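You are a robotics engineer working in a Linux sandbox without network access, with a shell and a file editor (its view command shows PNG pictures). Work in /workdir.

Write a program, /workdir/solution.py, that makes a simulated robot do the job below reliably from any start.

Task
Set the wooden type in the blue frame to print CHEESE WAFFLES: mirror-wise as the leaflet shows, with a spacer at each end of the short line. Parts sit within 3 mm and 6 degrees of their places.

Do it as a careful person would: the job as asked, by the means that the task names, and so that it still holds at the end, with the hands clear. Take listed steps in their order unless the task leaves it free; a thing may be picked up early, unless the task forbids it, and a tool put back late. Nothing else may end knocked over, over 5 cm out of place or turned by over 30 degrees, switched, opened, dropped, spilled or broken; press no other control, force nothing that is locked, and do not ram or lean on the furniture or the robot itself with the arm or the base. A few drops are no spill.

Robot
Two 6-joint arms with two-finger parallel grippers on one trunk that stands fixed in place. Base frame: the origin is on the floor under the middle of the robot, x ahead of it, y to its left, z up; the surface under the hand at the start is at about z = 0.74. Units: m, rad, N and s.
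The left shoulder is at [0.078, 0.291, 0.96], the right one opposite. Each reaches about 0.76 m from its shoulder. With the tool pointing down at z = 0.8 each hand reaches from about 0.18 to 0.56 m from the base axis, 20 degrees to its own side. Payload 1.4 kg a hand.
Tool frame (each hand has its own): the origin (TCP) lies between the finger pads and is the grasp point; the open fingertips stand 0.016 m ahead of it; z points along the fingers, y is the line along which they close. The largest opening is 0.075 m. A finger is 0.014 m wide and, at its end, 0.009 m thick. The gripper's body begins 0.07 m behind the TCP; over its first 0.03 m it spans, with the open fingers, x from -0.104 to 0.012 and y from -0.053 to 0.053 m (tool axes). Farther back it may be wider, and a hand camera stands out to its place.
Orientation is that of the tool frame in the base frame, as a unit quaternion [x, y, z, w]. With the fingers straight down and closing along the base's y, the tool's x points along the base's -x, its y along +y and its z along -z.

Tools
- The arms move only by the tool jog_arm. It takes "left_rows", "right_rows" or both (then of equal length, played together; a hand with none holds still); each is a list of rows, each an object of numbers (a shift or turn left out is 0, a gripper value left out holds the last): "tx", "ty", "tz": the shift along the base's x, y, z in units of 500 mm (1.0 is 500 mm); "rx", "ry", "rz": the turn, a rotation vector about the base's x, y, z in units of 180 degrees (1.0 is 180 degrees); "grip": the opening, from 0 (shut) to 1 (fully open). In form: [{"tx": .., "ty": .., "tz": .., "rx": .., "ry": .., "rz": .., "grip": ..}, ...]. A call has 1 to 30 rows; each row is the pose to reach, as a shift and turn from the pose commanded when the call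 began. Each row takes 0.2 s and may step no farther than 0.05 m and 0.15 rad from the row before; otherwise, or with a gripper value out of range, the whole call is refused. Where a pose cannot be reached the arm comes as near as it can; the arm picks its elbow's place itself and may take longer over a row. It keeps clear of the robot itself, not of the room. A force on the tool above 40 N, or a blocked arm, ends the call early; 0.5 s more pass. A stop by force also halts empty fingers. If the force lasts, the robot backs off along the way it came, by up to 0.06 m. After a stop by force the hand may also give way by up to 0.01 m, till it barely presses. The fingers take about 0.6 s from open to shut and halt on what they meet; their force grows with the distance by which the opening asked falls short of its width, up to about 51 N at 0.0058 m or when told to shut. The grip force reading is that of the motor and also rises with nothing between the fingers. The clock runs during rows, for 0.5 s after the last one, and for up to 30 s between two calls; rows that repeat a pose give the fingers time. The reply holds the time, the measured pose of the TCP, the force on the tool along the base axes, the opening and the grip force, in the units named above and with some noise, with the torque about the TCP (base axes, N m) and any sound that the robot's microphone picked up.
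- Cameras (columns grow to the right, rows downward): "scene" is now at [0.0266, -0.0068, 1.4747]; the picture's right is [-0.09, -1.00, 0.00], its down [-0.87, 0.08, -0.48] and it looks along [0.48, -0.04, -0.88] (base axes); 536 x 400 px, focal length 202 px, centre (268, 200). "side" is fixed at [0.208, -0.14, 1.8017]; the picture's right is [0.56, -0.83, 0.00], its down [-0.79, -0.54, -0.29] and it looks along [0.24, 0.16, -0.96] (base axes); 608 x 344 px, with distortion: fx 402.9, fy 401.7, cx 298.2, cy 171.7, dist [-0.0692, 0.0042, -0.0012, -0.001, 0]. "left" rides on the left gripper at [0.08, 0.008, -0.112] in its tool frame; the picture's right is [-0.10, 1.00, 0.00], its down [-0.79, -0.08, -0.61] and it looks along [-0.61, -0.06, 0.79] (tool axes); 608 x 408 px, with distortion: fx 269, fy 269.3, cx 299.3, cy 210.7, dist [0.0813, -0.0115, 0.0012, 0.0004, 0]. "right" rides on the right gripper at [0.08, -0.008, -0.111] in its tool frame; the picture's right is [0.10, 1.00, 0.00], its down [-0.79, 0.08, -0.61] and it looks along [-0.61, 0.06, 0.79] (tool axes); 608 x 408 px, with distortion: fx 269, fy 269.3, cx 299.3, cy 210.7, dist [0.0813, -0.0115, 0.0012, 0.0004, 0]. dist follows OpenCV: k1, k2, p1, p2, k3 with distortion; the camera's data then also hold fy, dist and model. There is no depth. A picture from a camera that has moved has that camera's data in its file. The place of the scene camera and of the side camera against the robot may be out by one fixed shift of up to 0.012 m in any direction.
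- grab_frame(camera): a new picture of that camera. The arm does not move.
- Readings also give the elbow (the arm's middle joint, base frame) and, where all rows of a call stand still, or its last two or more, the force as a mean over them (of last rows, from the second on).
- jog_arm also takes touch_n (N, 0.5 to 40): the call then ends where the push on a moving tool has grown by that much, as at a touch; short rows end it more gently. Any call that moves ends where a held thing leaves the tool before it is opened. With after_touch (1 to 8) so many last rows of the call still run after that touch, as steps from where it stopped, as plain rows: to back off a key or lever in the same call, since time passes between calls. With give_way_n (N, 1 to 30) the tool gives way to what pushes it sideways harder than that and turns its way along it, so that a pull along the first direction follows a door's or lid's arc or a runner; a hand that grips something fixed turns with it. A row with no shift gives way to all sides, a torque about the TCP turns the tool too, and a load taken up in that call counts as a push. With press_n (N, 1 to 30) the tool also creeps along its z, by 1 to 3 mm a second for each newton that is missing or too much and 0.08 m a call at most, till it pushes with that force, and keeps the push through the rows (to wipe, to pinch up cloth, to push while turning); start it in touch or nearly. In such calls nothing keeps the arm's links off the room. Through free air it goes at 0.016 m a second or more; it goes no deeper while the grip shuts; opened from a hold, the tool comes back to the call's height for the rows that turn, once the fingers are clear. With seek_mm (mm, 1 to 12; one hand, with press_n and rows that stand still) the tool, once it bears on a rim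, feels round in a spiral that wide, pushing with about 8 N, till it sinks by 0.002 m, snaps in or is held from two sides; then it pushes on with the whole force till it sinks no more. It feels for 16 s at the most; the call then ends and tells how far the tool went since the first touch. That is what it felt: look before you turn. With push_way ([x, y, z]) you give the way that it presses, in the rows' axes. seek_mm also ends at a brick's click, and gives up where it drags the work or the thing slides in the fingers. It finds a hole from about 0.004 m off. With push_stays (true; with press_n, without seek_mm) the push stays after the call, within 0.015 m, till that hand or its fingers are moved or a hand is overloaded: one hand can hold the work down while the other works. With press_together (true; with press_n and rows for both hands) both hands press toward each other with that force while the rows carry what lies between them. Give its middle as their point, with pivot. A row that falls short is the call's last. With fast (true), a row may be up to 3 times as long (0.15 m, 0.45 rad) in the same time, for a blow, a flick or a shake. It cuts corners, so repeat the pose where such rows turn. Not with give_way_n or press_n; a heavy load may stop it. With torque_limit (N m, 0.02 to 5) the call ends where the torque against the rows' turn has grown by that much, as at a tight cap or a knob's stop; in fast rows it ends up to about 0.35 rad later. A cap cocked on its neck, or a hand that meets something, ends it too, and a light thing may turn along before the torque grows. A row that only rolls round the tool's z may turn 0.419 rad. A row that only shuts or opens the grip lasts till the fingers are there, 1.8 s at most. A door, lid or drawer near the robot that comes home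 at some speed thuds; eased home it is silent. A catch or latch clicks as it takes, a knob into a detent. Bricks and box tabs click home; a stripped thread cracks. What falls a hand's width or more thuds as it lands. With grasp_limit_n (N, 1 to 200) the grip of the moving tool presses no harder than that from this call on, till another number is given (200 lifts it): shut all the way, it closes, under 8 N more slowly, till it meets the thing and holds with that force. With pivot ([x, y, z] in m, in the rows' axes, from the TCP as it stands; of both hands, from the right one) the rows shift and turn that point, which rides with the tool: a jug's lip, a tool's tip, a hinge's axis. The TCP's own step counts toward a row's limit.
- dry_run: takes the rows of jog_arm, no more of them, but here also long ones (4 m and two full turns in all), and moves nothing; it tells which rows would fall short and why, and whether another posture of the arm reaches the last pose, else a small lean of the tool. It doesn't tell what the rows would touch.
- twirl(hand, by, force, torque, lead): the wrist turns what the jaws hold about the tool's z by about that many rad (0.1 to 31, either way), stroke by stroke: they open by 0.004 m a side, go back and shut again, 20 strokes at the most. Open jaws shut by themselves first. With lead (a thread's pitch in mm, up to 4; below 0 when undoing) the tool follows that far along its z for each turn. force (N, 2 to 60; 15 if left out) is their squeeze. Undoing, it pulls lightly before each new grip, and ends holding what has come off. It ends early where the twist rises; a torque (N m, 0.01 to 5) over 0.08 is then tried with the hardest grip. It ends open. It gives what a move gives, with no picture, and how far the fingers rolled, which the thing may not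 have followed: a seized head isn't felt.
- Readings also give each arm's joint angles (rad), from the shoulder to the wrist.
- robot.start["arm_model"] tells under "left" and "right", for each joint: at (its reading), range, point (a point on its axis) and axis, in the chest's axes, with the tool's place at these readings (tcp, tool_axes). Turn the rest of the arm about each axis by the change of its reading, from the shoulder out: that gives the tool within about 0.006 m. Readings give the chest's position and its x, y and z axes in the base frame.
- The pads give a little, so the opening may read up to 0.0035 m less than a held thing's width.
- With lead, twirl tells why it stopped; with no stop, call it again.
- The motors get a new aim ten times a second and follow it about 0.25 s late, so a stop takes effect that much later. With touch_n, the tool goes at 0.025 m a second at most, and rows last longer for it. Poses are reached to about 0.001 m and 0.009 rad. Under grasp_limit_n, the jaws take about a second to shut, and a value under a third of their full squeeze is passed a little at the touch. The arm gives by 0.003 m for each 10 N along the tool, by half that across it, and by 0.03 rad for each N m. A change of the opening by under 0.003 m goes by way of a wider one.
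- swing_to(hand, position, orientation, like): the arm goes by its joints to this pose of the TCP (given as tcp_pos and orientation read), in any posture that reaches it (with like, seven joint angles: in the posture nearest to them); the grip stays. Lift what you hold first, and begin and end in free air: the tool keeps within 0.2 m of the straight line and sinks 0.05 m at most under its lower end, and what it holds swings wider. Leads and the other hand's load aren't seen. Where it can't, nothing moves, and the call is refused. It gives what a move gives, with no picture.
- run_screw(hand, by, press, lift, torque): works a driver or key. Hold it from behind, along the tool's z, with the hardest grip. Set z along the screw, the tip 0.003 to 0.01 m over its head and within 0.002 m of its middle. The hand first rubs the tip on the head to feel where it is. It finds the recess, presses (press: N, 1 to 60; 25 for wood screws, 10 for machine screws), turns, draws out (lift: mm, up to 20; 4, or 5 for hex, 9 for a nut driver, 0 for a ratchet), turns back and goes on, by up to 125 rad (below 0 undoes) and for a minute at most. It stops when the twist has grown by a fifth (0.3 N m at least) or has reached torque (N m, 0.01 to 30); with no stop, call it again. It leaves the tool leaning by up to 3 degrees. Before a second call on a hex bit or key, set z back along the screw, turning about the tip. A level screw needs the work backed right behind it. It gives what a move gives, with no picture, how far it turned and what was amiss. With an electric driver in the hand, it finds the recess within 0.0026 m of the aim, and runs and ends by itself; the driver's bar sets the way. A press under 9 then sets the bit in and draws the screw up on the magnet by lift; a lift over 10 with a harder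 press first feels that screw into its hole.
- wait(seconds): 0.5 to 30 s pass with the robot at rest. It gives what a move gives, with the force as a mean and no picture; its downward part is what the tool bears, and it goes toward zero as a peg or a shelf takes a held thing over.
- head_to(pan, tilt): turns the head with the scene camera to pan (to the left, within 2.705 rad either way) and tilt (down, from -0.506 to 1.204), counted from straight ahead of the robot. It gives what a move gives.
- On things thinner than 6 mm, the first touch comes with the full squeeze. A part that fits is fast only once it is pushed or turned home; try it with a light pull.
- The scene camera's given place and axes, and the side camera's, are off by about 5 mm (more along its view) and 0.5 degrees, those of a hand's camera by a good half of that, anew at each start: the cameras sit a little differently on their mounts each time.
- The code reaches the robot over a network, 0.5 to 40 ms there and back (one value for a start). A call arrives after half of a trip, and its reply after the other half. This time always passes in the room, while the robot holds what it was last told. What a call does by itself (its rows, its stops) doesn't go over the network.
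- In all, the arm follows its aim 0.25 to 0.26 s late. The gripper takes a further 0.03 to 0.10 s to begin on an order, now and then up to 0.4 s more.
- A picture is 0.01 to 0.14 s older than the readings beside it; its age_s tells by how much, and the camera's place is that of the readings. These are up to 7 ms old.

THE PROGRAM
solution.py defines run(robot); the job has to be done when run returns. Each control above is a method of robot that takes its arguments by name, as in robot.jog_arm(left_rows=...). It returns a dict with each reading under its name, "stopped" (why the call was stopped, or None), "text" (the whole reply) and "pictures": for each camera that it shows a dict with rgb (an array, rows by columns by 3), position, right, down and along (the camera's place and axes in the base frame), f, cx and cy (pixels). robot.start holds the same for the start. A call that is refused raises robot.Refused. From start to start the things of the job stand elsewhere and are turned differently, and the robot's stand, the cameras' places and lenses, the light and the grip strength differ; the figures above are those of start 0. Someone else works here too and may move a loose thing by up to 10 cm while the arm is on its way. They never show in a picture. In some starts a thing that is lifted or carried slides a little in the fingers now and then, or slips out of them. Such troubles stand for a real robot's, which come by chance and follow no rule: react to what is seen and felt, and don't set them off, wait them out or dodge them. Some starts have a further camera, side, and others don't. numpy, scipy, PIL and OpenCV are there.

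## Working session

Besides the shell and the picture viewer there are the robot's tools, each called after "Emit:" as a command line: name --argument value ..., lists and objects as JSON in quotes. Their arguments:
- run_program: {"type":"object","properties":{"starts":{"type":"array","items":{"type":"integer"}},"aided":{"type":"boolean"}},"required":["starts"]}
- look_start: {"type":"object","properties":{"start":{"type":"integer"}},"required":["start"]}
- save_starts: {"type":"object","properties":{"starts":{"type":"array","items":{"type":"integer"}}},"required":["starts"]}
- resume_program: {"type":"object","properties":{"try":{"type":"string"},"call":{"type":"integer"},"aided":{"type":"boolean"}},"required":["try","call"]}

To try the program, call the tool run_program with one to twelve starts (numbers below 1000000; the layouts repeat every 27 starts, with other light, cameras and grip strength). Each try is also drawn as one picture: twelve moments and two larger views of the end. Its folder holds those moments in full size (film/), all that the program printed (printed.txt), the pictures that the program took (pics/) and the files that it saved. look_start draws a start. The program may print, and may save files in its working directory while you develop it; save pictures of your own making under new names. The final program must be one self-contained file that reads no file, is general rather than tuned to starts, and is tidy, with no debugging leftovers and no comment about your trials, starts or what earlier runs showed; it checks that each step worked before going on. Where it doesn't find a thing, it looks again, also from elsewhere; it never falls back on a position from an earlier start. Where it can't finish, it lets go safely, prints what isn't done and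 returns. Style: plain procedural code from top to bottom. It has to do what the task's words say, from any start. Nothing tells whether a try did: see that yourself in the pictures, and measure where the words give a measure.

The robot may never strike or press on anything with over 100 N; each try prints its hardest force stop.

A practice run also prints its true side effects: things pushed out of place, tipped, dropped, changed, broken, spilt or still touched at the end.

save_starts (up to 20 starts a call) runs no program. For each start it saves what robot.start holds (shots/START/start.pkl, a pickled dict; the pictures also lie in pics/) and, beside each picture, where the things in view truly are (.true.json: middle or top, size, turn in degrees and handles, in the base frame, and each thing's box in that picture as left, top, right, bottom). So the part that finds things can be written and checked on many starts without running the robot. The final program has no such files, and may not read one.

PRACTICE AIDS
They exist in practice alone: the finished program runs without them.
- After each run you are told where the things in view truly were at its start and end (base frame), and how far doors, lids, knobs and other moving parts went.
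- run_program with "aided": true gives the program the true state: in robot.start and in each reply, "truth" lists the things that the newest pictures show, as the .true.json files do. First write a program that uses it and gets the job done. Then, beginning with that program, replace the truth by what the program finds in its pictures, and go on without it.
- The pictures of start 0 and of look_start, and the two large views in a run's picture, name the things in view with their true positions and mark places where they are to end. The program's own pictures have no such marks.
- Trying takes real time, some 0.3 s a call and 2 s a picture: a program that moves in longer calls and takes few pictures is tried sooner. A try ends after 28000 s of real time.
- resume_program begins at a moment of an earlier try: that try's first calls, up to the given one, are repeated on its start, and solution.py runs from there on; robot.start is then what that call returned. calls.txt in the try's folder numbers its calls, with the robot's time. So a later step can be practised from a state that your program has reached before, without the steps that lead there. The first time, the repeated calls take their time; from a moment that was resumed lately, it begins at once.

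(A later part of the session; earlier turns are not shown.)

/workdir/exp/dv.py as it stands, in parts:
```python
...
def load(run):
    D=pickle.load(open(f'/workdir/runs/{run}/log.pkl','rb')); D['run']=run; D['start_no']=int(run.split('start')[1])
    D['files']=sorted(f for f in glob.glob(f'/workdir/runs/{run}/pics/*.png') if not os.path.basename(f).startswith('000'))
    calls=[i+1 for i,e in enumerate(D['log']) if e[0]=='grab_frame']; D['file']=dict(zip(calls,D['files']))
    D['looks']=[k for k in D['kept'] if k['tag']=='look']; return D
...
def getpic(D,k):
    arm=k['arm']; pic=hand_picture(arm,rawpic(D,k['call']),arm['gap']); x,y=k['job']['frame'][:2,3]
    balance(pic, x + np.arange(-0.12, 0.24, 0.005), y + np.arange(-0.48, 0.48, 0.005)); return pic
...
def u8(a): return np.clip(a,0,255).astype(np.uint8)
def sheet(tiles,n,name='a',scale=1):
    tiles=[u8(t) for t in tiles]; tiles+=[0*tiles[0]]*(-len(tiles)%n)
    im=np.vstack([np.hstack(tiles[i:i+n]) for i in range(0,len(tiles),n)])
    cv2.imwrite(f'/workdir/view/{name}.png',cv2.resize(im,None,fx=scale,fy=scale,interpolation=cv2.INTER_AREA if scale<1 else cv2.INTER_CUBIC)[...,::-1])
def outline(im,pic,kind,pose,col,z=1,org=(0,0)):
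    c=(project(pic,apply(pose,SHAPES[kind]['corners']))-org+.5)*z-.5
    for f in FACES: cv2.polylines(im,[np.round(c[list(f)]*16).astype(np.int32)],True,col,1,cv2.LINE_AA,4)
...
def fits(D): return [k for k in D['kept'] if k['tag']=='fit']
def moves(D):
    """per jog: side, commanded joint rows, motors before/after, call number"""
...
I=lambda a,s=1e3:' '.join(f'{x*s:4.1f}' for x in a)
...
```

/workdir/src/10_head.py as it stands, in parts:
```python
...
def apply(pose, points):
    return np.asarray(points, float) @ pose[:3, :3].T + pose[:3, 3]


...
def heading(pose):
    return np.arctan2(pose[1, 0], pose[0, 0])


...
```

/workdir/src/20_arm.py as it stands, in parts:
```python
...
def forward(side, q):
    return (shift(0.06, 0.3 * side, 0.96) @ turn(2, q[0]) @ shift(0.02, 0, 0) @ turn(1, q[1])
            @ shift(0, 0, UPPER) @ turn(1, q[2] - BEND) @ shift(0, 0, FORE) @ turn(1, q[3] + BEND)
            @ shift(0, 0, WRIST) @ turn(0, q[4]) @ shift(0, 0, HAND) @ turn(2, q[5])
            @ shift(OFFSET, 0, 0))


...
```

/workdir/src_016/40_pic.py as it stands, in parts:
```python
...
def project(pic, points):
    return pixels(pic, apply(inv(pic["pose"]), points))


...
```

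```bash
cd /workdir; grep -n "PLAN\|DROP\|BAD\|NOT\|not seen\|map\|put \|PROOF\|tamp\|blocked\|STOP" runs/017_start70/notes.txt | cut -c1-220 | sed -n 1,80p; grep -h "PROOF\|tamp" runs/017_*/notes.txt | cut -c1-200
```

```text
4:[68 116s] map S0.95 L0.94 E0.92 A0.96 C0.94 S0.94 E0.94 _0.67 F0.93 P0.96 H0.95 _0.95 U0.92 E0.93 E0.90 F0.93 W0.92 _0.86 O0.93
5:[68 116s] PLAN _ left False 1.563 [-11.   0.] 0.14 [0.5028 0.146 ]
10:[79 140s]   put [  4.1  -3.4   0.8 -15.2 -19.    2.7] [0.3444 0.0919 0.745 ]
11:[82 144s] PLAN _ right True 0.4446 [17.  0.] 0.3 [0.3397 0.0958]
26:[105 186s] PLAN C right True 0.9566 [9. 0.] 0.244 [ 0.2901 -0.2257]
41:[127 225s] PLAN H right True 0.0315 [0. 0.] 0.0315 [ 0.3694 -0.2857]
56:[149 260s] PLAN E left True 0.114 [0. 0.] 0.0315 [0.3295 0.3052]
71:[172 303s] PLAN E left True 0.1238 [0. 0.] 0.0315 [0.3115 0.1394]
86:[194 340s] PLAN S right True 0.0315 [0. 0.] 0.0315 [ 0.3246 -0.3864]
101:[217 382s] PLAN E right False 0.9555 [0. 0.] 0.1 [ 0.4885 -0.1397]
106:[228 406s]   put [ 1.2  1.   0.8  4.1 -9.3 -2.1] [ 0.4654 -0.133   0.74  ]
107:[231 411s] PLAN E right True 0.0315 [0. 0.] 0.0315 [ 0.4639 -0.1341]
122:[253 447s] PLAN _ right False 4.3043 [17. -9.] 0.9644 [ 0.2262 -0.3118]
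126:[258 458s]   blocked [  4.6  -1.9  -7.1  -5.3 -12.8  -0. ]
128:[258 458s] BADGRIP
129:[260 460s] PLAN _ right False 4.6736 [ 0. -9.] 0.56 [ 0.2262 -0.3118]
132:[264 469s]   blocked [  4.1  -1.   -7.5  -9.3 -19.1   0.8]
134:[264 469s] BADGRIP
135:[266 472s] PLAN _ right False 5.4035 [ 0. -9.] 0.56 [ 0.227  -0.3126]
139:[271 481s]   blocked [  2.6  -2.   -7.1 -10.3  -9.8  -0.8]
141:[271 481s] BADGRIP
142:[273 484s] PLAN _ right False 5.8545 [17. -9.] 0.9644 [ 0.226  -0.3129]
149:[284 502s] STOPPED jog_arm stopped in row 6 (right hand): the held thing left the tool; the commanded pose is now the measured one
150:[287 505s] DROPPED
151:[293 515s] map E0.95
152:[293 515s] PLAN _ right True 0.606 [-24.   0.] 0.5829 [ 0.4413 -0.3031]
154:[295 518s] not seen _ [ 0.4413 -0.3031  0.745 ]
155:[301 529s] map P0.94 S0.94
156:[336 597s] map P0.93 F0.92 S0.95 F0.94 _0.62 L0.95 E0.94 A0.94 U0.92 O0.95 W0.95
157:[336 597s] PLAN _ left False 5.6546 [-39. -14.] 2.4429 [ 0.2061 -0.0876]
159:[338 604s] not seen _ [ 0.2061 -0.0876  0.74  ]
160:[353 628s] map _0.71
161:[353 628s] PLAN _ right False 5.7777 [-45.  13.] 1.8856 [ 0.2057 -0.0828]
163:[355 635s] not seen _ [ 0.2057 -0.0828  0.74  ]
164:[366 654s] map _0.63
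165:[366 654s] PLAN _ right False 4.0319 [ 17. -17.] 1.7534 [ 0.2081 -0.0616]
170:[374 672s]   blocked [-10.8   6.5 -19.3 -33.1 -10.7   7.6]
172:[374 672s] BADGRIP
173:[376 674s] PLAN _ left False 5.4016 [ 17. -17.] 2.3625 [ 0.2075 -0.0728]
178:[384 693s]   blocked [-12.6  -2.1 -24.8  37.3  41.3 -24.5]
180:[384 693s] BADGRIP
181:[386 696s] PLAN _ right False 6.0647 [ 17. -17.] 2.3625 [ 0.2094 -0.0759]
186:[394 715s]   blocked [-10.6   8.2 -22.5 -30.8 -23.9   0.8]
188:[394 715s] BADGRIP
189:[396 717s] PLAN _ left False 6.4374 [-39.  -7.] 1.2792 [ 0.2075 -0.0851]
191:[399 727s] not seen _ [ 0.2075 -0.0851  0.74  ]
192:[410 746s] map _0.65
193:[410 746s] PLAN _ right False 6.9634 [-45.  13.] 1.8856 [ 0.2069 -0.0821]
195:[412 754s] not seen _ [ 0.2069 -0.0821  0.74  ]
196:[423 776s] map _0.69
197:[423 776s] PLAN _ left False 7.6508 [-39. -14.] 2.4429 [ 0.2062 -0.0831]
199:[425 783s] not seen _ [ 0.2062 -0.0831  0.74  ]
200:[436 804s] map 
208:[438 806s] PROOF [-0.4 -0.2 -0.2  0.2  0.   0.2  0.2]
[538 1007s] PROOF [ 0.4  0.   0.   0.2 -0.2 -0.2 -0.2 -0.1 -0.2  0.2  0.   0.2  0.6  0.4  0.2]
[543 1016s] PROOF [ 0.   0.2  0.   0.   0.   0.   0.  -0.5  0.  -0.2  0.2  0.2  0.   0.2 -0.2]
[560 1046s] PROOF [ 0.1  0.  -0.2 -0.2 -0.2 -0.2 -0.4 -0.2  0.2  0.   0.2  0.   0.2  0.   0. ]
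[478 870s] PROOF [-0.3  0.2  0.  -0.2 -0.2  0.  -0.2 -0.3 -0.2  0.2  0.2  0.4  0.6  0.2  0.2]
[536 970s] PROOF [ 0.1  0.  -0.6 -0.4 -0.2 -0.2 -0.2  0.1  0.   0.4  0.4  0.   0.4  0.4  0.4]
[561 1068s] PROOF [ 0.4 -0.4 -0.4 -0.2 -0.2 -0.4 -0.4 -0.5  0.   0.4  0.   0.2  0.6  0.6  0.6]
[572 1015s] PROOF [-0.1  0.2  0.  -0.2  0.2  0.   0.2 -0.3 -0.2  0.2  0.4  0.4  0.4  0.   0. ]
[673 1288s] PROOF [ 0.2 -0.4  0.  -0.2 -0.2  0.   0.   0.1  0.2  0.   0.  -0.2  0.2 -0.2 -0.4]
[919 1708s] PROOF [-0.1 -0.4 -0.2  0.   0.2  0.   0.   0.  -0.4  nan]
[921 1710s] PROOF [-0.1 -0.4 -0.2  0.   0.2  0.2  0.2  0.5 -0.4  nan]
[923 1712s] PROOF [ 0.1 -0.4 -0.2  0.   0.   0.   0.  -0.3 -0.2  nan]
[925 1713s] PROOF [-0.1 -0.4 -0.2  0.   0.   0.   0.   0.1 -0.4  nan]
[438 806s] PROOF [-0.4 -0.2 -0.2  0.2  0.   0.2  0.2]
[556 1033s] PROOF [-0.1  0.  -0.4 -0.2  0.   0.   0.2  0.3 -0.2 -0.4  0.2  0.   0.4  0.4 -0.4]
[626 1124s] PROOF [-0.3 -0.2  0.   0.  -0.2 -0.2 -0.4  0.1  0.   0.2 -0.4  0.2  0.   0.2 -0.6]
```

```bash
cd /workdir; sed -n 182,262p runs/017_start69/notes.txt | cut -c1-200; ls runs/017_start69 runs/017_start69/film | head -40
```

```text
[364 676s] PLAN A left False 1.0954 [0. 0.] 0.1 [0.4424 0.036 ]
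[367 686s]   pinpoint 0.97 [-1. -3. -3. 30.]
[368 688s]    settle [  4.   -3.6   3.7  -2.5 -10.2  -4. ]
[369 689s]    settle [ 3.6 -3.2  4.  -5.9 -7.3  2.5]
[370 690s]    settle [ 0.4 -0.5  2.   1.1  1.5 -1.9]
[371 692s]    settle [  5.4  -4.8   4.7 -12.4 -15.5   4.5]
[372 693s]    settle [ 0.5 -0.6  1.9 -1.  -1.2  0.1]
[375 698s]   gripped 20.9 [ 1.2 -1.2  2.5 -2.6 -3.2  0.1]
[379 705s]   put [  4.   -4.1   1.  -14.7 -16.7   0.6] [0.4512 0.019  0.745 ]
[382 709s] PLAN A right True 0.1362 [0. 0.] 0.0315 [0.4467 0.0235]
[385 716s]   pinpoint 0.95 [-4.  4. -1. 21.]
[386 719s]    settle [-1.3 -1.3 -1.2 -2.3  3.  -2.5]
[387 720s]    settle [-1.1 -1.1 -2.3 -3.5  4.2 -2.1]
[388 721s]    settle [ 0.3  0.3  0.9  0.   0.7 -2.1]
[391 725s]   gripped 27.0 [ 0.3  0.3  0.9  0.   0.7 -2.1]
[395 731s]   held 0.93 [ -1.7  -0.4  -4.1  11.2 -59.4  -1.8]
[395 731s]   frame [ 0.8  1.1 -1.1  2.9  3.   6.4]
[396 734s]    edge -6.1 -4.2 6.6
[397 736s]    edge -4.3 -1.0 -8.3
[398 738s]    edge -4.9 -0.2 -7.0
[399 742s]    edge -5.0 2.2 -10.5
[400 744s]    edge -5.1 -0.1 -11.1
[401 746s]    edge 0.9 1.1 -9.6
[402 748s]    edge -1.3 -0.3 -10.9
[406 754s]   in place A 0.95 -0.6 -0.2
[406 754s] PLAN F right True 0.0315 [0. 0.] 0.0315 [ 0.3752 -0.0556]
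[408 757s]   pinpoint 0.91 [ 2. -1. -3.  0.]
[409 759s]    settle [ 5.6  0.2  6.6  4.8 -7.3 -3.7]
[410 760s]    settle [ 4.  -0.5  2.9 -0.3 -0.5 -2.7]
[411 761s]    settle [ 4.8  0.1  3.9  2.2 -3.7 -2.7]
[413 764s]    settle [ -2.1  -5.   -0.4 -13.2  16.9  -2.7]
[414 765s]    settle [-0.2 -3.6  0.  -7.   8.7 -2.7]
[415 766s]    settle [ 2.4 -1.7  0.3  1.1 -2.3 -2.7]
[419 772s]   gripped 27.1 [  5.    0.2   0.5   7.5 -11.   -2.7]
[423 778s]   held 0.02 [-3.9 -0.1  0.2  3.5 90.1 55.4]
[423 778s]   frame [ 0.4  0.1 -0.9 -2.4  0.5 -2.7]
[424 781s]    edge -4.7 -2.9 6.7
[425 783s]    edge -3.7 -1.4 -6.7
[426 785s]    edge -2.9 6.0 -4.9
[427 791s]    edge -4.9 0.4 22.2
[427 791s]   NOT IN
[430 794s]   held -0.0 [-3.8 -0.1  0.6  1.9 96.4 59. ]
[430 794s]   frame [-0.6 -0.5 -0.5  2.3  4.2  5.8]
[431 797s]    edge -5.7 -5.0 5.4
[432 799s]    edge -3.7 -2.0 -8.7
[433 801s]    edge -4.7 0.2 -7.9
[434 805s]    edge -4.6 2.0 -10.7
[435 807s]    edge -6.2 -1.3 -11.1
[436 810s]    edge -1.1 0.7 -8.4
[437 811s]    edge -3.1 -1.5 -11.4
[441 816s]   in place F 0.94 -6.8 0.4
[443 820s]   in place F 0.95 -6.8 0.2
[443 820s] NOT SEATED
[445 825s]    settle [-0.1 -0.3 -0.9 -4.3 -2.8 -4.8]
[446 826s]    settle [-0.5  0.1 -0.2 -2.9  2.7 -2.4]
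[453 839s]   put [  6.2  -0.5  -0.1  -0.8 -17.2  -4.4] [ 0.4377 -0.2695  0.74  ]
[456 844s] PLAN F right True 1.246 [-16.   0.] 0.196 [ 0.431 -0.269]
[458 849s]   pinpoint 0.72 [  2. -11.  -3.   6.]
[459 851s]    settle [ 4.5  1.5  2.4  0.2 -5.  -1.7]
[460 852s]    settle [ 1.8  0.9 -0.3  0.4 -7.  -2.3]
[461 853s]    settle [ 4.   1.1  0.8  0.6 -9.8 -0.4]
[462 855s]    settle [-0.1  0.4 -0.4 -0.1  2.1  5.3]
[465 858s]   gripped 26.9 [-0.1  0.4 -0.4 -0.1  2.1  5.3]
[469 866s]   held 0.94 [ -1.8   0.1  -3.3  20.8 -29.1   1.6]
[469 866s]   frame [-2.4 -2.  -1.3 -0.2  4.1 -8.8]
[470 869s]    edge -3.7 -3.3 4.6
[471 871s]    edge -4.7 -2.6 -8.0
[472 873s]    edge -5.6 -1.0 -7.9
[473 877s]    edge -4.2 1.6 -10.7
[474 879s]    edge -5.2 -1.8 -10.0
[475 882s]    edge 10.4 -1.3 -10.0
[476 883s]    edge 10.8 -1.3 -10.0
[480 888s]   in place F 0.39 -5.2 3.2
[482 892s]   in place F 0.41 -5.6 -0.4
[482 892s] NOT SEATED
[484 897s]    settle [-1.5  0.3 -1.   0.5  2.  -1. ]
[485 898s]    settle [-0.6 -0.3 -2.1  0.2  1.6  0.3]
[486 900s]    settle [0.8 0.1 0.8 0.6 0.6 0.3]
[493 913s]   put [  2.7   0.1   0.9  -0.1 -11.7  -0.6] [ 0.4975 -0.2702  0.74  ]
[496 917s] PLAN F right True 1.869 [-24.   0.] 0.294 [ 0.4944 -0.2702]
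[498 920s]   pinpoint 0.92 [-1.  9. -2. 13.]
runs/017_start69:
calls.txt
film
film.png
log.pkl
notes.txt
pics
printed.txt
solution.py

runs/017_start69/film:
00_0s.png
01_52s.png
02_117s.png
03_169s.png
04_263s.png
05_409s.png
06_630s.png
07_825s.png
08_1016s.png
09_1189s.png
10_1464s.png
11_1717s.png
```

```bash
cd /workdir; sed -n 120,156p runs/017_start70/notes.txt | cut -c1-200; cat exp/dv.py; cat exp/v1.py exp/v2.py
```

```text
[249 443s]    edge 0.6 0.0 -14.2
[253 447s]   in place E 0.9 -0.6 0.2
[253 447s] PLAN _ right False 4.3043 [17. -9.] 0.9644 [ 0.2262 -0.3118]
[255 453s]   pinpoint 0.98 [ 0.  0. -2. -0.]
[256 455s]    settle [ 4.  -1.6 -0.  -4.  -9.5 -0. ]
[257 456s]    settle [ 1.7 -0.7  0.4 -2.2 -4.7 -0. ]
[258 458s]   blocked [  4.6  -1.9  -7.1  -5.3 -12.8  -0. ]
[258 458s]   gripped 52.6 [  4.6  -1.9  -7.1  -5.3 -12.8  -0. ]
[258 458s] BADGRIP
[260 460s] PLAN _ right False 4.6736 [ 0. -9.] 0.56 [ 0.2262 -0.3118]
[262 464s]   pinpoint 0.9 [  1.  -1.  -2. -40.]
[263 468s]    settle [ 1.7 -2.4  1.2 -5.  -7.4  2. ]
[264 469s]   blocked [  4.1  -1.   -7.5  -9.3 -19.1   0.8]
[264 469s]   gripped 52.4 [  4.1  -1.   -7.5  -9.3 -19.1   0.8]
[264 469s] BADGRIP
[266 472s] PLAN _ right False 5.4035 [ 0. -9.] 0.56 [ 0.227  -0.3126]
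[268 476s]   pinpoint 0.89 [-1. -0. -2. -0.]
[269 478s]    settle [  3.4   0.3   2.    2.  -10.8  -0.6]
[270 480s]    settle [-1.9 -1.8 -1.4  3.2  7.   0.3]
[271 481s]   blocked [  2.6  -2.   -7.1 -10.3  -9.8  -0.8]
[271 481s]   gripped 52.3 [  2.6  -2.   -7.1 -10.3  -9.8  -0.8]
[271 481s] BADGRIP
[273 484s] PLAN _ right False 5.8545 [17. -9.] 0.9644 [ 0.226  -0.3129]
[275 488s]   pinpoint 0.98 [-0.  1. -2. 40.]
[276 491s]    settle [ 1.3 -1.3  0.3  1.9 -2.6 -5.3]
[277 492s]    settle [  2.3  -2.5  -6.9 -17.3  -4.1   0. ]
[278 493s]    settle [  1.4  -1.9  -6.4 -17.7  -8.6  -0.4]
[279 494s]    settle [  1.4  -2.   -6.4 -17.3  -9.    0.9]
[283 500s]   gripped 26.9 [  2.3  -2.3  -7.1 -19.5 -14.5   1. ]
[284 502s] STOPPED jog_arm stopped in row 6 (right hand): the held thing left the tool; the commanded pose is now the measured one
[287 505s] DROPPED
[293 515s] map E0.95
[293 515s] PLAN _ right True 0.606 [-24.   0.] 0.5829 [ 0.4413 -0.3031]
[295 518s]   pinpoint 0.5 [   3.    8.   -2. -280.]
[295 518s] not seen _ [ 0.4413 -0.3031  0.745 ]
[301 529s] map P0.94 S0.94
[336 597s] map P0.93 F0.92 S0.95 F0.94 _0.62 L0.95 E0.94 A0.94 U0.92 O0.95 W0.95
import pickle,glob,sys,os,json,time
import numpy as np
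np.set_printoptions(precision=2,suppress=True,linewidth=220,legacy='1.25')
def note(*a): pass
def keep(*a,**k): pass
exec(''.join(open(f).read() for f in sorted(glob.glob('/workdir/src/[0-9]*.py'))))
TRUTH=pickle.load(open('/workdir/exp/truth.pkl','rb'))
def load(run):
    D=pickle.load(open(f'/workdir/runs/{run}/log.pkl','rb')); D['run']=run; D['start_no']=int(run.split('start')[1])
    D['files']=sorted(f for f in glob.glob(f'/workdir/runs/{run}/pics/*.png') if not os.path.basename(f).startswith('000'))
    calls=[i+1 for i,e in enumerate(D['log']) if e[0]=='grab_frame']; D['file']=dict(zip(calls,D['files']))
    D['looks']=[k for k in D['kept'] if k['tag']=='look']; return D
def rawpic(D,call):
    p=list(D['log'][call-1][2]['pictures'].values())[0]; return dict(p,rgb=cv2.imread(D['file'][call])[...,::-1].copy())
def getpic(D,k):
    arm=k['arm']; pic=hand_picture(arm,rawpic(D,k['call']),arm['gap']); x,y=k['job']['frame'][:2,3]
    balance(pic, x + np.arange(-0.12, 0.24, 0.005), y + np.arange(-0.48, 0.48, 0.005)); return pic
def truth(D):
    return [('_' if 'spacer' in t['name'] else t['name'][7].upper(),level(*t['centre'][:2],.745 if t['centre'][2]>.7535 else .74,np.radians(t['yaw']))) for t in TRUTH[D['start_no']%27] if 'frame' not in t['name']]
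def u8(a): return np.clip(a,0,255).astype(np.uint8)
def sheet(tiles,n,name='a',scale=1):
    tiles=[u8(t) for t in tiles]; tiles+=[0*tiles[0]]*(-len(tiles)%n)
    im=np.vstack([np.hstack(tiles[i:i+n]) for i in range(0,len(tiles),n)])
    cv2.imwrite(f'/workdir/view/{name}.png',cv2.resize(im,None,fx=scale,fy=scale,interpolation=cv2.INTER_AREA if scale<1 else cv2.INTER_CUBIC)[...,::-1])
def outline(im,pic,kind,pose,col,z=1,org=(0,0)):
    c=(project(pic,apply(pose,SHAPES[kind]['corners']))-org+.5)*z-.5
    for f in FACES: cv2.polylines(im,[np.round(c[list(f)]*16).astype(np.int32)],True,col,1,cv2.LINE_AA,4)
def fit_tile(D,k,half=70,z=3,draw=True):
    pic=getpic(D,k); P=k['fit']['pose'] if k['fit'] else k['guess']; u=project(pic,apply(P,[0,0,.01])); org=np.round(u).astype(int)-half
    im=cv2.resize(u8(cv2.getRectSubPix(pic['rgb'],(2*half,2*half),tuple(org+half-.5))),None,fx=z,fy=z,interpolation=cv2.INTER_CUBIC)
    if draw: outline(im,pic,k['kind'],P,(0,255,0),z,org)
    cv2.putText(im,str(k['call']),(4,14),0,.5,(255,255,0)); return im
def fits(D): return [k for k in D['kept'] if k['tag']=='fit']
def moves(D):
    """per jog: side, commanded joint rows, motors before/after, call number"""
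    cmd={}; mot={n:motor_angles(D['start'],n,s) for n,s in (('left',1),('right',-1))}; out=[]
    for i,(name,k,r) in enumerate(D['log']):
        if isinstance(r,str) or name=='grab_frame': continue
        if name=='swing_to':
            P=shift(*k['position']); P[:3,:3]=Rotation.from_quat(k['orientation']).as_matrix(); cmd[k['hand']]=P
        if name=='jog_arm':
            n='left' if 'left_rows' in k else 'right'; s=1 if n=='left' else -1
            if cmd.get(n) is not None:
                Ps=[cmd[n]]
                for row in k[n+'_rows']:
                    P=twist([0,0,0]+[row[a]*np.pi for a in ('rx','ry','rz')])@cmd[n]; P[:3,3]=cmd[n][:3,3]+[row[a]*.5 for a in ('tx','ty','tz')]; Ps.append(P)
                cmd[n]=None if r['stopped'] else Ps[-1]
                if not r['stopped']: out.append(dict(call=i+1,side=s,cmd=inverse(s,np.array(Ps)),q0=mot[n],q1=motor_angles(r,n,s),force=np.array(r[n+'_force']),gap=r[n+'_finger_gap']))
        for n,s in (('left',1),('right',-1)):
            if n+'_joint angles' in r: mot[n]=motor_angles(r,n,s)
    return out
I=lambda a,s=1e3:' '.join(f'{x*s:4.1f}' for x in a)
def true_frame(D,like):
    f=[t for t in TRUTH[D['start_no']%27] if 'frame' in t['name']][0]; F=level(*f['centre'][:2],RIM,np.radians(f['yaw']))
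    return F if F[:3,0]@like[:3,0]>0 else F@turn(2,np.pi)
def true_rel(D,k):
    """true offset of the part (nearest to the estimate) from its place, and tilt"""
    T=[t for t in D['log'][k['call']-1][2].get('truth',[]) if 'frame' not in t['name']]
    if not T: return np.zeros(3)*np.nan,0
    F=true_frame(D,k['frame']); h=np.array((0,0,.0117 if k['kind']!='_' else .01))
    e=apply(inv(k['frame'])@k['guess'],h); T=[t for t in T if ('spacer' in t['name'])==(k['kind']=='_')] or T
    t=min(T,key=lambda t:np.linalg.norm(apply(inv(F),t['centre'])-e))
    return apply(inv(F@k['place']['pose']),t['centre'])-h,t['tilt']
from dv import *
T=[]; run=sys.argv[1]
for a in sys.argv[2:]:
    s,c=map(int,a.split(':')); D=load(f'{run}_start{s}')
    k=[k for k in fits(D) if k['stage']=='hover' and k['call']<=c][-1]
    im=fit_tile(D,k,half=75,z=2); P=k['fit']['pose'] if k['fit'] else k['guess']
    tr=[t for t in D['log'][k['call']-1][2].get('truth',[]) if 'frame' not in t['name']]
    t=min(tr,key=lambda t:np.linalg.norm(np.array(t['centre'][:2])-P[:2,3]))
    cv2.putText(im,f"{s} {k['kind']} {t['name'][:8]} {np.linalg.norm(np.array(t['centre'][:2])-P[:2,3])*1e3:.0f}mm",(40,14),0,.5,(255,255,0)); T.append(im)
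sheet(T,4)
from dv import *
T=[]; run=sys.argv[1]
for a in sys.argv[2:]:
    s,c=map(int,a.split(':')); D=load(f'{run}_start{s}')
    k=[k for k in fits(D) if k['stage']=='held' and k['call']<=c][-1]
    pic=getpic(D,k); half=110; z=2; u=project(pic,apply(k['guess'],[0,0,0])); org=np.round(u).astype(int)-half
    im=cv2.resize(u8(cv2.getRectSubPix(pic['rgb'],(2*half,2*half),tuple(org+half-.5))),None,fx=z,fy=z,interpolation=cv2.INTER_CUBIC)
    outline(im,pic,k['kind'],k['guess'],(0,255,0),z,org)
    for _,y in LINES:
        c_=(project(pic,apply(k['frame'],edge_points(rectangle(SLOT_HALF,y,1),.002,0)[:,:3]))-org+.5)*z-.5
        for p in c_: cv2.circle(im,tuple(np.round(p).astype(int).tolist()),1,(255,0,0),-1)
    cv2.putText(im,a,(4,14),0,.5,(255,255,0)); T.append(im)
sheet(T,3)
```

```bash
cd /workdir/exp; cat > v3.py <<'E'
from dv import *
run=sys.argv[1]; D=load(run); T=[]
for c in map(int,sys.argv[2:]):
    k=[k for k in fits(D) if k['call']<=c][-1]
    pic=getpic(D,k); half=110; z=2; u=project(pic,apply(k['guess'],[0,0,0])); org=np.round(u).astype(int)-half
    im=cv2.resize(u8(cv2.getRectSubPix(pic['rgb'],(2*half,2*half),tuple(org+half-.5))),None,fx=z,fy=z,interpolation=cv2.INTER_CUBIC)
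    outline(im,pic,k['kind'],k['guess'],(0,255,0),z,org)
    if k['fit']: outline(im,pic,k['kind'],k['fit']['pose'],(255,0,255),z,org)
    cv2.putText(im,f"{k['call']} {k['stage']}",(4,14),0,.5,(255,255,0)); T.append(im)
sheet(T,3)
E
python3 v3.py 017_start69 408 423 430 441 469 480
python3 - <<'E'
from dv import *
D=load('017_start69')
for c in (406,408,423,430,441,443,458,469,480,482):
    tr=D['log'][c-1][2].get('truth',[])
    print(c,[(t['name'],np.round(t['centre'],4).tolist(),t.get('yaw'),t.get('tilt')) for t in tr if t['name'][7:8] in 'afwAFW' or 'frame' in t['name']])
E
```

```text
406 [('type frame', [0.51, -0.112, 0.751], -93.0, 0), ('letter w block', [0.48, -0.178, 0.764], -93.0, 0), ('letter a block', [0.481, -0.155, 0.764], -93.0, 0), ('letter f block', [0.609, -0.158, 0.752], -93.0, 0), ('letter f block', [0.376, -0.044, 0.752], -154.0, 0)]
408 [('type frame', [0.51, -0.112, 0.751], -93.0, 0), ('letter w block', [0.48, -0.178, 0.764], -93.0, 0), ('letter a block', [0.481, -0.155, 0.764], -93.0, 0), ('letter f block', [0.609, -0.158, 0.752], -93.0, 0), ('letter f block', [0.376, -0.044, 0.752], -154.0, 0)]
423 [('type frame', [0.51, -0.112, 0.751], -93.0, 0), ('letter w block', [0.48, -0.178, 0.764], -93.0, 0), ('letter a block', [0.481, -0.155, 0.764], -93.0, 0), ('letter f block', [0.609, -0.158, 0.752], -93.0, 0), ('letter f block', [0.478, -0.121, 0.801], -93.0, 15)]
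430 [('type frame', [0.51, -0.112, 0.751], -93.0, 0), ('letter w block', [0.48, -0.178, 0.764], -93.0, 0), ('letter a block', [0.481, -0.156, 0.764], -93.0, 0), ('letter f block', [0.609, -0.158, 0.752], -93.0, 0), ('letter f block', [0.481, -0.122, 0.8], -94.0, 16)]
441 [('type frame', [0.51, -0.112, 0.751], -93.0, 0), ('letter w block', [0.48, -0.178, 0.764], -93.0, 0), ('letter a block', [0.481, -0.156, 0.764], -93.0, 0), ('letter f block', [0.609, -0.158, 0.752], -93.0, 0), ('letter f block', [0.483, -0.128, 0.764], -93.0, 0)]
443 [('type frame', [0.51, -0.112, 0.751], -93.0, 0), ('letter w block', [0.48, -0.178, 0.764], -93.0, 0), ('letter a block', [0.481, -0.156, 0.764], -93.0, 0), ('letter f block', [0.609, -0.158, 0.752], -93.0, 0), ('letter f block', [0.483, -0.128, 0.764], -93.0, 0)]
458 [('type frame', [0.51, -0.112, 0.751], -93.0, 0), ('letter w block', [0.48, -0.178, 0.764], -93.0, 0), ('letter a block', [0.439, -0.229, 0.752], 92.0, 0), ('letter f block', [0.609, -0.158, 0.752], -93.0, 0), ('letter f block', [0.44, -0.257, 0.752], 92.0, 0)]
469 [('type frame', [0.51, -0.112, 0.751], -93.0, 0), ('letter w block', [0.48, -0.178, 0.764], -93.0, 0), ('letter a block', [0.439, -0.229, 0.752], 92.0, 0), ('letter f block', [0.609, -0.158, 0.752], -93.0, 0), ('letter f block', [0.482, -0.129, 0.796], -91.0, 16)]
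480 [('type frame', [0.51, -0.112, 0.751], -93.0, 0), ('letter w block', [0.48, -0.178, 0.764], -93.0, 0), ('letter a block', [0.439, -0.229, 0.752], 92.0, 0), ('letter f block', [0.609, -0.158, 0.752], -93.0, 0), ('letter f block', [0.482, -0.147, 0.764], -92.0, 0)]
482 [('type frame', [0.51, -0.112, 0.751], -93.0, 0), ('letter w block', [0.48, -0.178, 0.764], -93.0, 0), ('letter a block', [0.439, -0.229, 0.752], 92.0, 0), ('letter f block', [0.609, -0.158, 0.752], -93.0, 0), ('letter f block', [0.482, -0.147, 0.764], -92.0, 0)]
```

View /workdir/view/a.png

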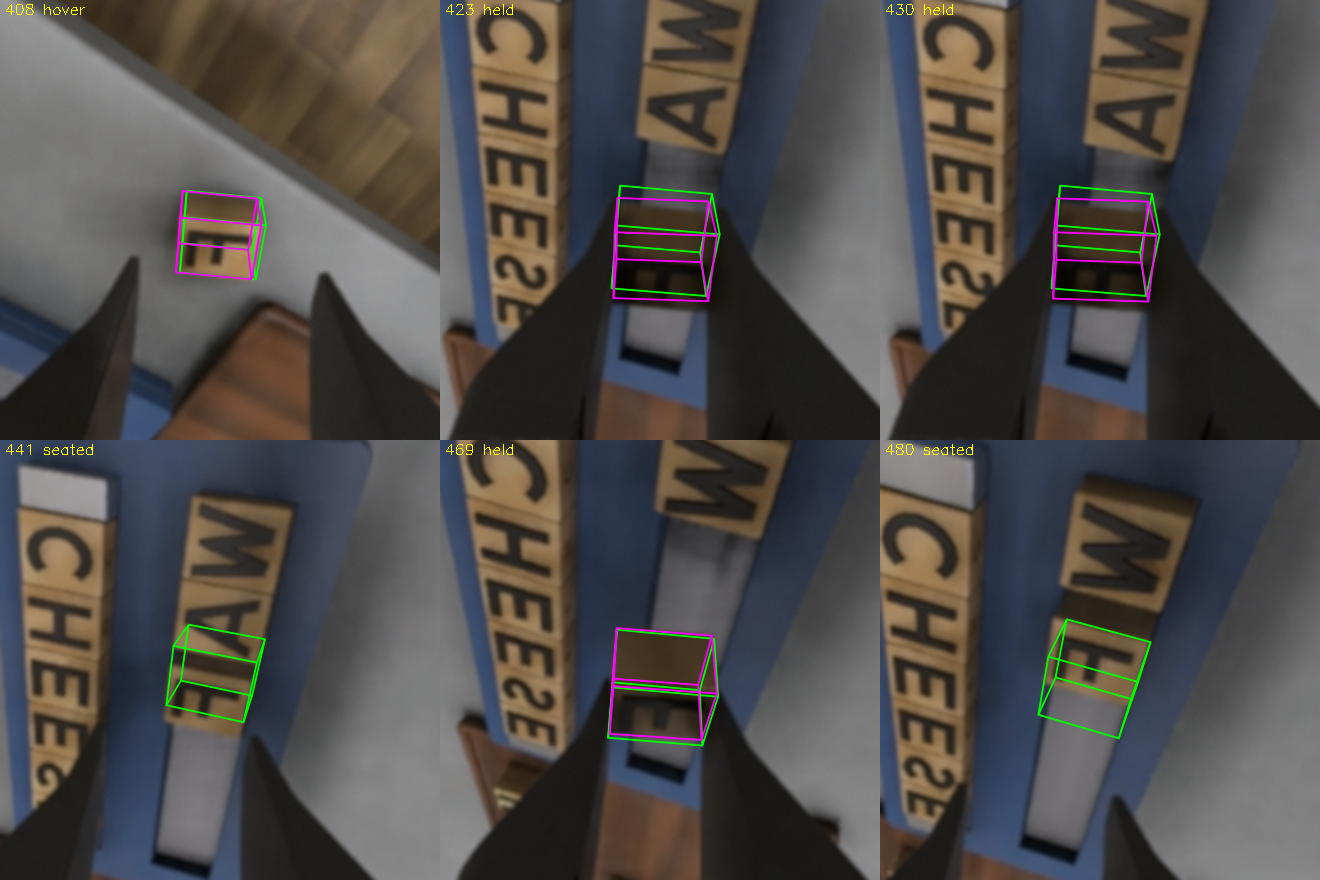

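```bash
cd /workdir/exp; python3 - <<'E'
from dv import *
D=load('017_start70'); T=[]
for k in fits(D):
    if k['call'] in (255,262,268,275):
        pic=getpic(D,k); im=u8(pic['rgb']).copy(); outline(im,pic,'_',k['fit']['pose'],(0,255,0)); T.append(im)
        print(k['call'],k['fit']['pose'][:3,3],np.degrees(heading(k['fit']['pose'])),[(t['name'],t['centre'],t['yaw'],t['tilt']) for t in D['log'][k['call']-1][2]['truth'] if 'spacer' in t['name']])
print([(p[:3,3],h) for p,h in k['job']['trays']])
sheet(T,2)
for m in moves(D):
    if 255<m['call']<285: print(m['call'],I(m['q1'],1),'|',I(m['q1']-m['cmd'][-1]),'|',m['force'],m['gap'], forward(m['side'],m['q1'])[:3,3]*1e3)
E
sed -n 256,286p ../runs/017_start70/calls.txt | cut -c1-200
```

```text
255 [ 0.23 -0.31  0.74] 107.99999999999999 [('metal spacer', [0.224, -0.309, 0.75], -73.0, 0), ('metal spacer', [0.273, -0.148, 0.762], -150.0, 0)]
262 [ 0.23 -0.31  0.74] 105.70816881947668 [('metal spacer', [0.224, -0.309, 0.75], -73.0, 0), ('metal spacer', [0.273, -0.148, 0.762], -150.0, 0)]
268 [ 0.23 -0.31  0.74] 105.70816881947667 [('metal spacer', [0.224, -0.309, 0.75], -73.0, 0), ('metal spacer', [0.273, -0.148, 0.762], -150.0, 0)]
275 [ 0.23 -0.31  0.74] 107.99999999999994 [('metal spacer', [0.224, -0.309, 0.75], -73.0, 0), ('metal spacer', [0.273, -0.148, 0.762], -150.0, 0)]
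[(array([ 0.36, -0.34,  0.74]), array([0.1 , 0.09])), (array([0.35, 0.13, 0.74]), array([0.1 , 0.09]))]
256 -0.4  0.4  2.4  0.7 -0.1  0.9 |  4.2 -25.9 -14.7 32.1 -0.3  1.3 | [-0.9  0.6  2.7] 0.053 [ 220.61 -304.13  783.96]
257 -0.4  0.4  2.4  0.7 -0.1  0.9 |  3.2 -23.4  3.1 31.0 -0.3  1.3 | [-4.9  0.2  3.3] 0.053 [ 223.27 -304.85  783.59]
258 -0.4  0.4  2.4  0.6 -0.1  0.9 |  1.2 -52.4 -13.9 66.1 -0.3  1.3 | [-2.7 -2.5 12. ] 0.0526 [ 220.16 -303.63  774.16]
259 -0.4  0.4  2.4  0.6 -0.1  0.9 |  1.2 -52.4 -13.9 66.1 -0.3  1.3 | [-2.5 -2.5 11.9] 0.0526 [ 220.16 -303.63  774.16]
260 -0.4  0.2  2.4  0.9 -0.1  0.9 |  2.2 12.5  2.7  5.8 -2.3  3.3 | [ 0.5 -1.  -4.3] 0.0526 [ 224.92 -304.93  824.08]
261 -0.2  0.0  2.5  0.8  0.1  1.1 | -4.0  7.5 -24.1 30.0 -18.8 -12.0 | [ 4.2 -3.1 -0.1] 0.0526 [ 229.22 -306.41  823.05]
263 -0.2  0.2  2.6  0.6  0.1  1.2 | 14.9 -26.3 -19.3 34.9 12.2 -4.3 | [0.2 1.  3.5] 0.0526 [ 223.61 -304.71  780.14]
264 -0.2  0.2  2.6  0.5  0.1  1.1 |  7.5 -55.7 -28.9 89.9 -27.3 11.2 | [-3.1 -0.3 18.8] 0.0524 [ 221.24 -306.09  772.06]
265 -0.2  0.2  2.6  0.5  0.1  1.1 |  9.5 -55.7 -28.9 89.9 -27.3 10.2 | [-1.6 -1.9 17.9] 0.0529 [ 221.21 -305.77  772.07]
266 -0.2  0.0  2.5  0.8  0.1  1.2 |  1.2 11.9 -0.7 13.0 -11.3 -2.2 | [-0.6 -1.8 -4. ] 0.0524 [ 224.05 -306.58  820.28]
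267 -0.2  0.0  2.5  0.8  0.1  1.1 | 17.5 10.0 -1.6 11.0 14.2 18.2 | [-0.3  3.1 -3.8] 0.0524 [ 225.67 -305.61  822.52]
269 -0.2  0.2  2.6  0.6  0.1  1.1 |  9.7 -22.8 -14.9 31.8 -13.6 13.5 | [0.6 2.5 1.7] 0.0524 [ 220.66 -308.37  779.28]
270 -0.2  0.2  2.6  0.6  0.1  1.2 |  6.4  5.5 -0.9 11.6 16.9  3.0 | [-0.9 -0.7 -3.9] 0.0524 [ 226.48 -304.63  783.35]
271 -0.2  0.2  2.6  0.5  0.1  1.1 | 11.7 -55.2 -23.2 78.9 -8.6 13.5 | [-1.8  0.5 15.4] 0.0523 [ 221.78 -305.36  771.63]
272 -0.2  0.2  2.6  0.5  0.1  1.1 | 11.7 -55.2 -23.2 78.9 -8.6 12.5 | [-1.5 -0.4 15.2] 0.0523 [ 221.74 -305.37  771.63]
273 -0.2  0.0  2.5  0.8  0.1  1.2 |  3.9 -0.2 12.2  4.6 -15.6 -2.0 | [-0.1  0.4 -3.9] 0.053 [ 222.01 -307.64  819.44]
274 -0.4  0.2  2.4  0.9 -0.1  0.9 | 19.7 -23.0  4.5  3.5 14.6 23.8 | [-4.3  3.4  1.1] 0.053 [ 224.71 -305.4   823.02]
276 -0.4  0.4  2.4  0.7 -0.1  0.9 |  1.3 -27.2 -13.7 32.4 -15.8 20.4 | [-0.5 -2.5  3.3] 0.053 [ 222.23 -304.34  783.41]
277 -0.4  0.4  2.4  0.6 -0.1  0.9 | 12.1 -48.1 -14.8 65.1  2.8 12.2 | [ 0.4 -2.1 10. ] 0.0528 [ 221.84 -303.46  773.92]
278 -0.4  0.4  2.4  0.6 -0.1  0.9 | -8.1 -48.1 -1.6 80.1 -28.9 -16.6 | [-3.1 -3.  11.2] 0.0526 [ 222.29 -304.13  773.47]
279 -0.4  0.4  2.4  0.6 -0.1  0.9 | -6.1 -48.1 -23.8 80.1 -28.9 -14.6 | [-1.7 -6.1 13.6] 0.0526 [ 222.38 -303.77  773.46]
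280 -0.4  0.4  2.4  0.6 -0.1  0.9 | -6.1 -49.1 -23.8 80.1 -28.9 -14.6 | [-1.2 -5.3 13.5] 0.0524 [ 222.55 -303.84  773.59]
281 -0.4  0.4  2.4  0.7 -0.1  0.9 |  3.0 -13.0 -6.9 30.3 -4.6  3.1 | [ 1.3 -0.5  0. ] 0.0525 [ 221.8  -303.41  774.59]
282 -0.4  0.4  2.4  0.7 -0.1  0.9 |  1.0 -13.0 -6.9 28.3 -4.6  3.1 | [-1.7  1.6  2. ] 0.0269 [ 222.18 -303.89  774.37]
283 -0.4  0.4  2.4  0.7 -0.1  0.9 |  1.0 -13.0 -6.9 28.3 -4.6  3.1 | [-1.9  0.3  2.5] 0.0269 [ 222.18 -303.89  774.37]
256 455.3 s jog_arm
257 456.4 s jog_arm
258 457.9 s jog_arm
259 458.6 s jog_arm
260 460.5 s jog_arm
261 464.5 s jog_arm
262 464.6 s grab_frame
263 467.5 s jog_arm
264 469.0 s jog_arm
265 469.7 s jog_arm
266 471.6 s jog_arm
267 475.6 s jog_arm
268 475.7 s grab_frame
269 478.5 s jog_arm
270 479.6 s jog_arm
271 481.2 s jog_arm
272 481.9 s jog_arm
273 483.6 s jog_arm
274 488.0 s jog_arm
275 488.0 s grab_frame
276 490.6 s jog_arm
277 492.2 s jog_arm
278 493.3 s jog_arm
279 494.4 s jog_arm
280 495.5 s jog_arm
281 496.4 s jog_arm
282 498.8 s jog_arm
283 499.8 s jog_arm
284 502.2 s jog_arm
285 503.7 s jog_arm
286 504.4 s swing_to
```

View /workdir/view/a.png

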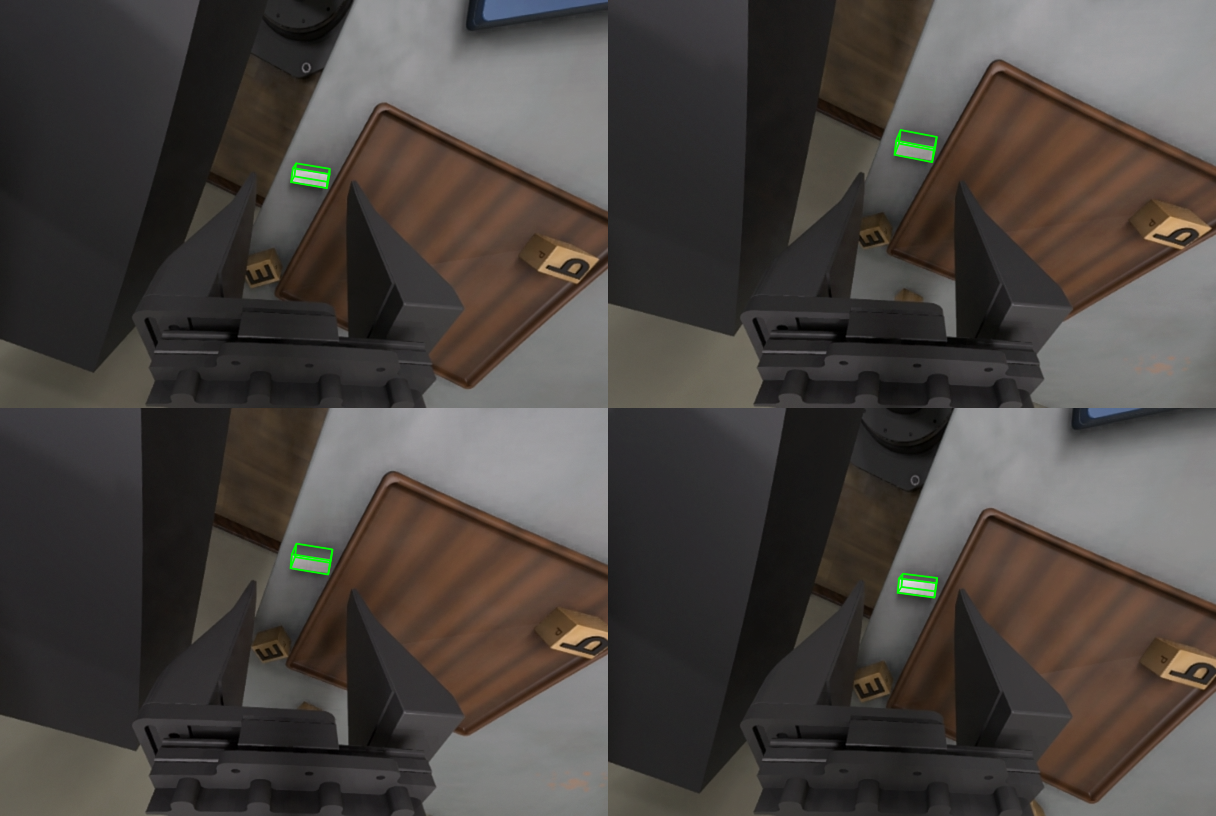

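```bash
cd /workdir; grep -h "left the tool\|DROPPED" runs/01[3-7]_*/notes.txt | cut -c1-120 | head; grep -l "left the tool" runs/*/notes.txt; cat exp/z7.py; cd exp; python3 z7.py 017 | tail -20; cat sm.py
```

```text
[256 469s] STOPPED jog_arm stopped in row 1 (right hand): the held thing left the tool; the commanded pose is now the me
[284 502s] STOPPED jog_arm stopped in row 6 (right hand): the held thing left the tool; the commanded pose is now the me
[287 505s] DROPPED
runs/017_start59/notes.txt
runs/017_start70/notes.txt
from dv import *
R=[]
for run in sorted(glob.glob(f'/workdir/runs/{sys.argv[1]}*')):
    D=load(os.path.basename(run)); M={m['call']:m for m in moves(D)}
    for i,(n,k,r) in enumerate(D['log']):
        if 'grasp_limit_n' in k and all(c in M for c in (i-1,i,i+1,i+2,i+3)):
            s=M[i+1]['side']; z=[forward(s,M[c]['q1'])[:3,3]*1e3 for c in (i-1,i,i+1,i+2)]
            p=forward(s,M[i]['q1']); rad=np.hypot(p[0,3]-.06,p[1,3]-.3*s)
            R.append((rad*1e3,z[1][2]-z[0][2],z[2][2]-z[1][2],z[3][2]-z[2][2],np.linalg.norm((z[3]-z[1])[:2]),*((M[i]['cmd'][-1]-M[i]['q1'])[1:4]*1e3),*((M[i+2]['cmd'][-1]-M[i+2]['q1'])[1:4]*1e3)))
R=np.array(R)
for a,b in ((0,300),(300,400),(400,500),(500,800)):
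    S=R[(R[:,0]>a)&(R[:,0]<=b)]; print(len(S),I(S.mean(0),1),'|',I(S.std(0),1))
import re
G=np.array([[float(x) for x in m[1].split()] for f in glob.glob(f'/workdir/runs/{sys.argv[1]}*/notes.txt') for m in re.finditer(r'gripped \S+ \[(.*)\]',open(f).read())])
print(G.mean(0),G.std(0),np.percentile(G[:,2],[2,10,50,90,98]))
38 244.2  0.1  0.3  0.1  0.9 -1.5  3.4 -9.4 -0.8  4.6 -11.4 | 37.7  0.5  0.6  0.2  0.9  4.2  5.5  6.1  4.6  6.5  7.9
58 351.1  0.4  0.1  0.1  0.8 -1.9  3.5 -8.7 -1.8  4.5 -9.6 | 31.6  0.5  0.4  0.4  0.6  4.2 10.3  9.2  4.2  9.1  8.5
120 453.6  0.4  0.1  0.0  0.6 -2.1  7.0 -9.9 -2.1  7.4 -10.4 | 26.2  0.9  0.6  0.2  0.6  4.4  9.1  7.4  4.3  8.8  7.9
62 560.7  0.4  0.2 -0.0  0.5 -3.3  7.3 -9.6 -3.2  7.4 -9.5 | 49.1  1.0  0.9  0.2  0.4  4.7 11.8  8.8  4.6 11.6  8.5
[-0.17  0.01 -0.92 -0.23  0.24 -0.01] [1.96 1.06 4.41 4.73 5.85 2.81] [-7.5 -2.3 -0.4  1.3  2.4]
"""one line per insertion attempt; -b: only the odd ones"""
from dv import *
import re
args=[a for a in sys.argv[1:] if a[0]!='-']; ALL=[]
for run in [os.path.basename(r) for a in args for r in sorted(glob.glob(f'/workdir/runs/{a}*'))]:
    D=load(run); K=[k for k in D['kept'] if k['tag'] in('fit','in')]
    E=[(int(m[1]),np.array(m[2].split(),float)) for m in (re.match(r'\[(\d+) \d+s\] +edge (.*)',l) for l in open(f'/workdir/runs/{run}/notes.txt')) if m]
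    hov=None
    for i,k in enumerate(K):
        if k.get('stage')=='hover': hov=k
        if k['tag']=='in':
            a=K[i-1]; h=np.array((0,0,.0117 if k['kind']!='_' else .01))
            est=apply(inv(a['frame']@a['place']['pose'])@a['guess'],h)-h; bias=true_rel(D,a)[0]-est
            T=a['arm']['name'][0]; pitch=np.degrees(np.arcsin((inv(a['guess'])@tool_pose(a['arm']))[0,2]))
            e=[v for c,v in E if a['call']<c<=k['call']]
            dz=(hov['fit']['pose'][2,3]-hov['guess'][2,3]) if hov['fit'] else np.nan
            hf=untwist(inv(a['guess'])@a['fit']['pose'])[[0,2,4]] if a['fit'] else np.zeros(3)
            line=f"{run[9:]}:{k['call']} {k['kind']}{T}{pitch:3.0f} w{k['wall']:+d} dz{dz*1e3:3.0f} bias {I(bias)} | z {' '.join(f'{v[2]:.0f}' for v in e)} | y {' '.join(f'{v[1]:.0f}' for v in e)} | x {' '.join(f'{v[0]:.0f}' for v in e)}"
            bad=not k['entered']
            if k['entered'] and i+1<len(K):
                s=K[i+1]; tr,tilt=true_rel(D,s); line+=f" | END {I(tr[:1])} t{tilt}"; bad=tilt>3 or abs(tr[2])>.002
            else: line+=' | OUT'
            ALL.append(dict(bias=bias,dz=dz,e=e,bad=bad,kind=k['kind'],hf=hf,run=run,fz=a['frame'][2,3]-RIM,last=k['place']['last'],end=tr[0] if k['entered'] else np.nan))
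            if bad or '-b' not in sys.argv: print(line)
pickle.dump(ALL,open('/workdir/exp/ins.pkl','wb'))
B=np.array([a['bias'] for a in ALL])*1e3; print(len(ALL),'attempts',sum(a['bad'] for a in ALL),'bad; bias mean',np.nanmean(B,0),'std',np.nanstd(B,0))
```

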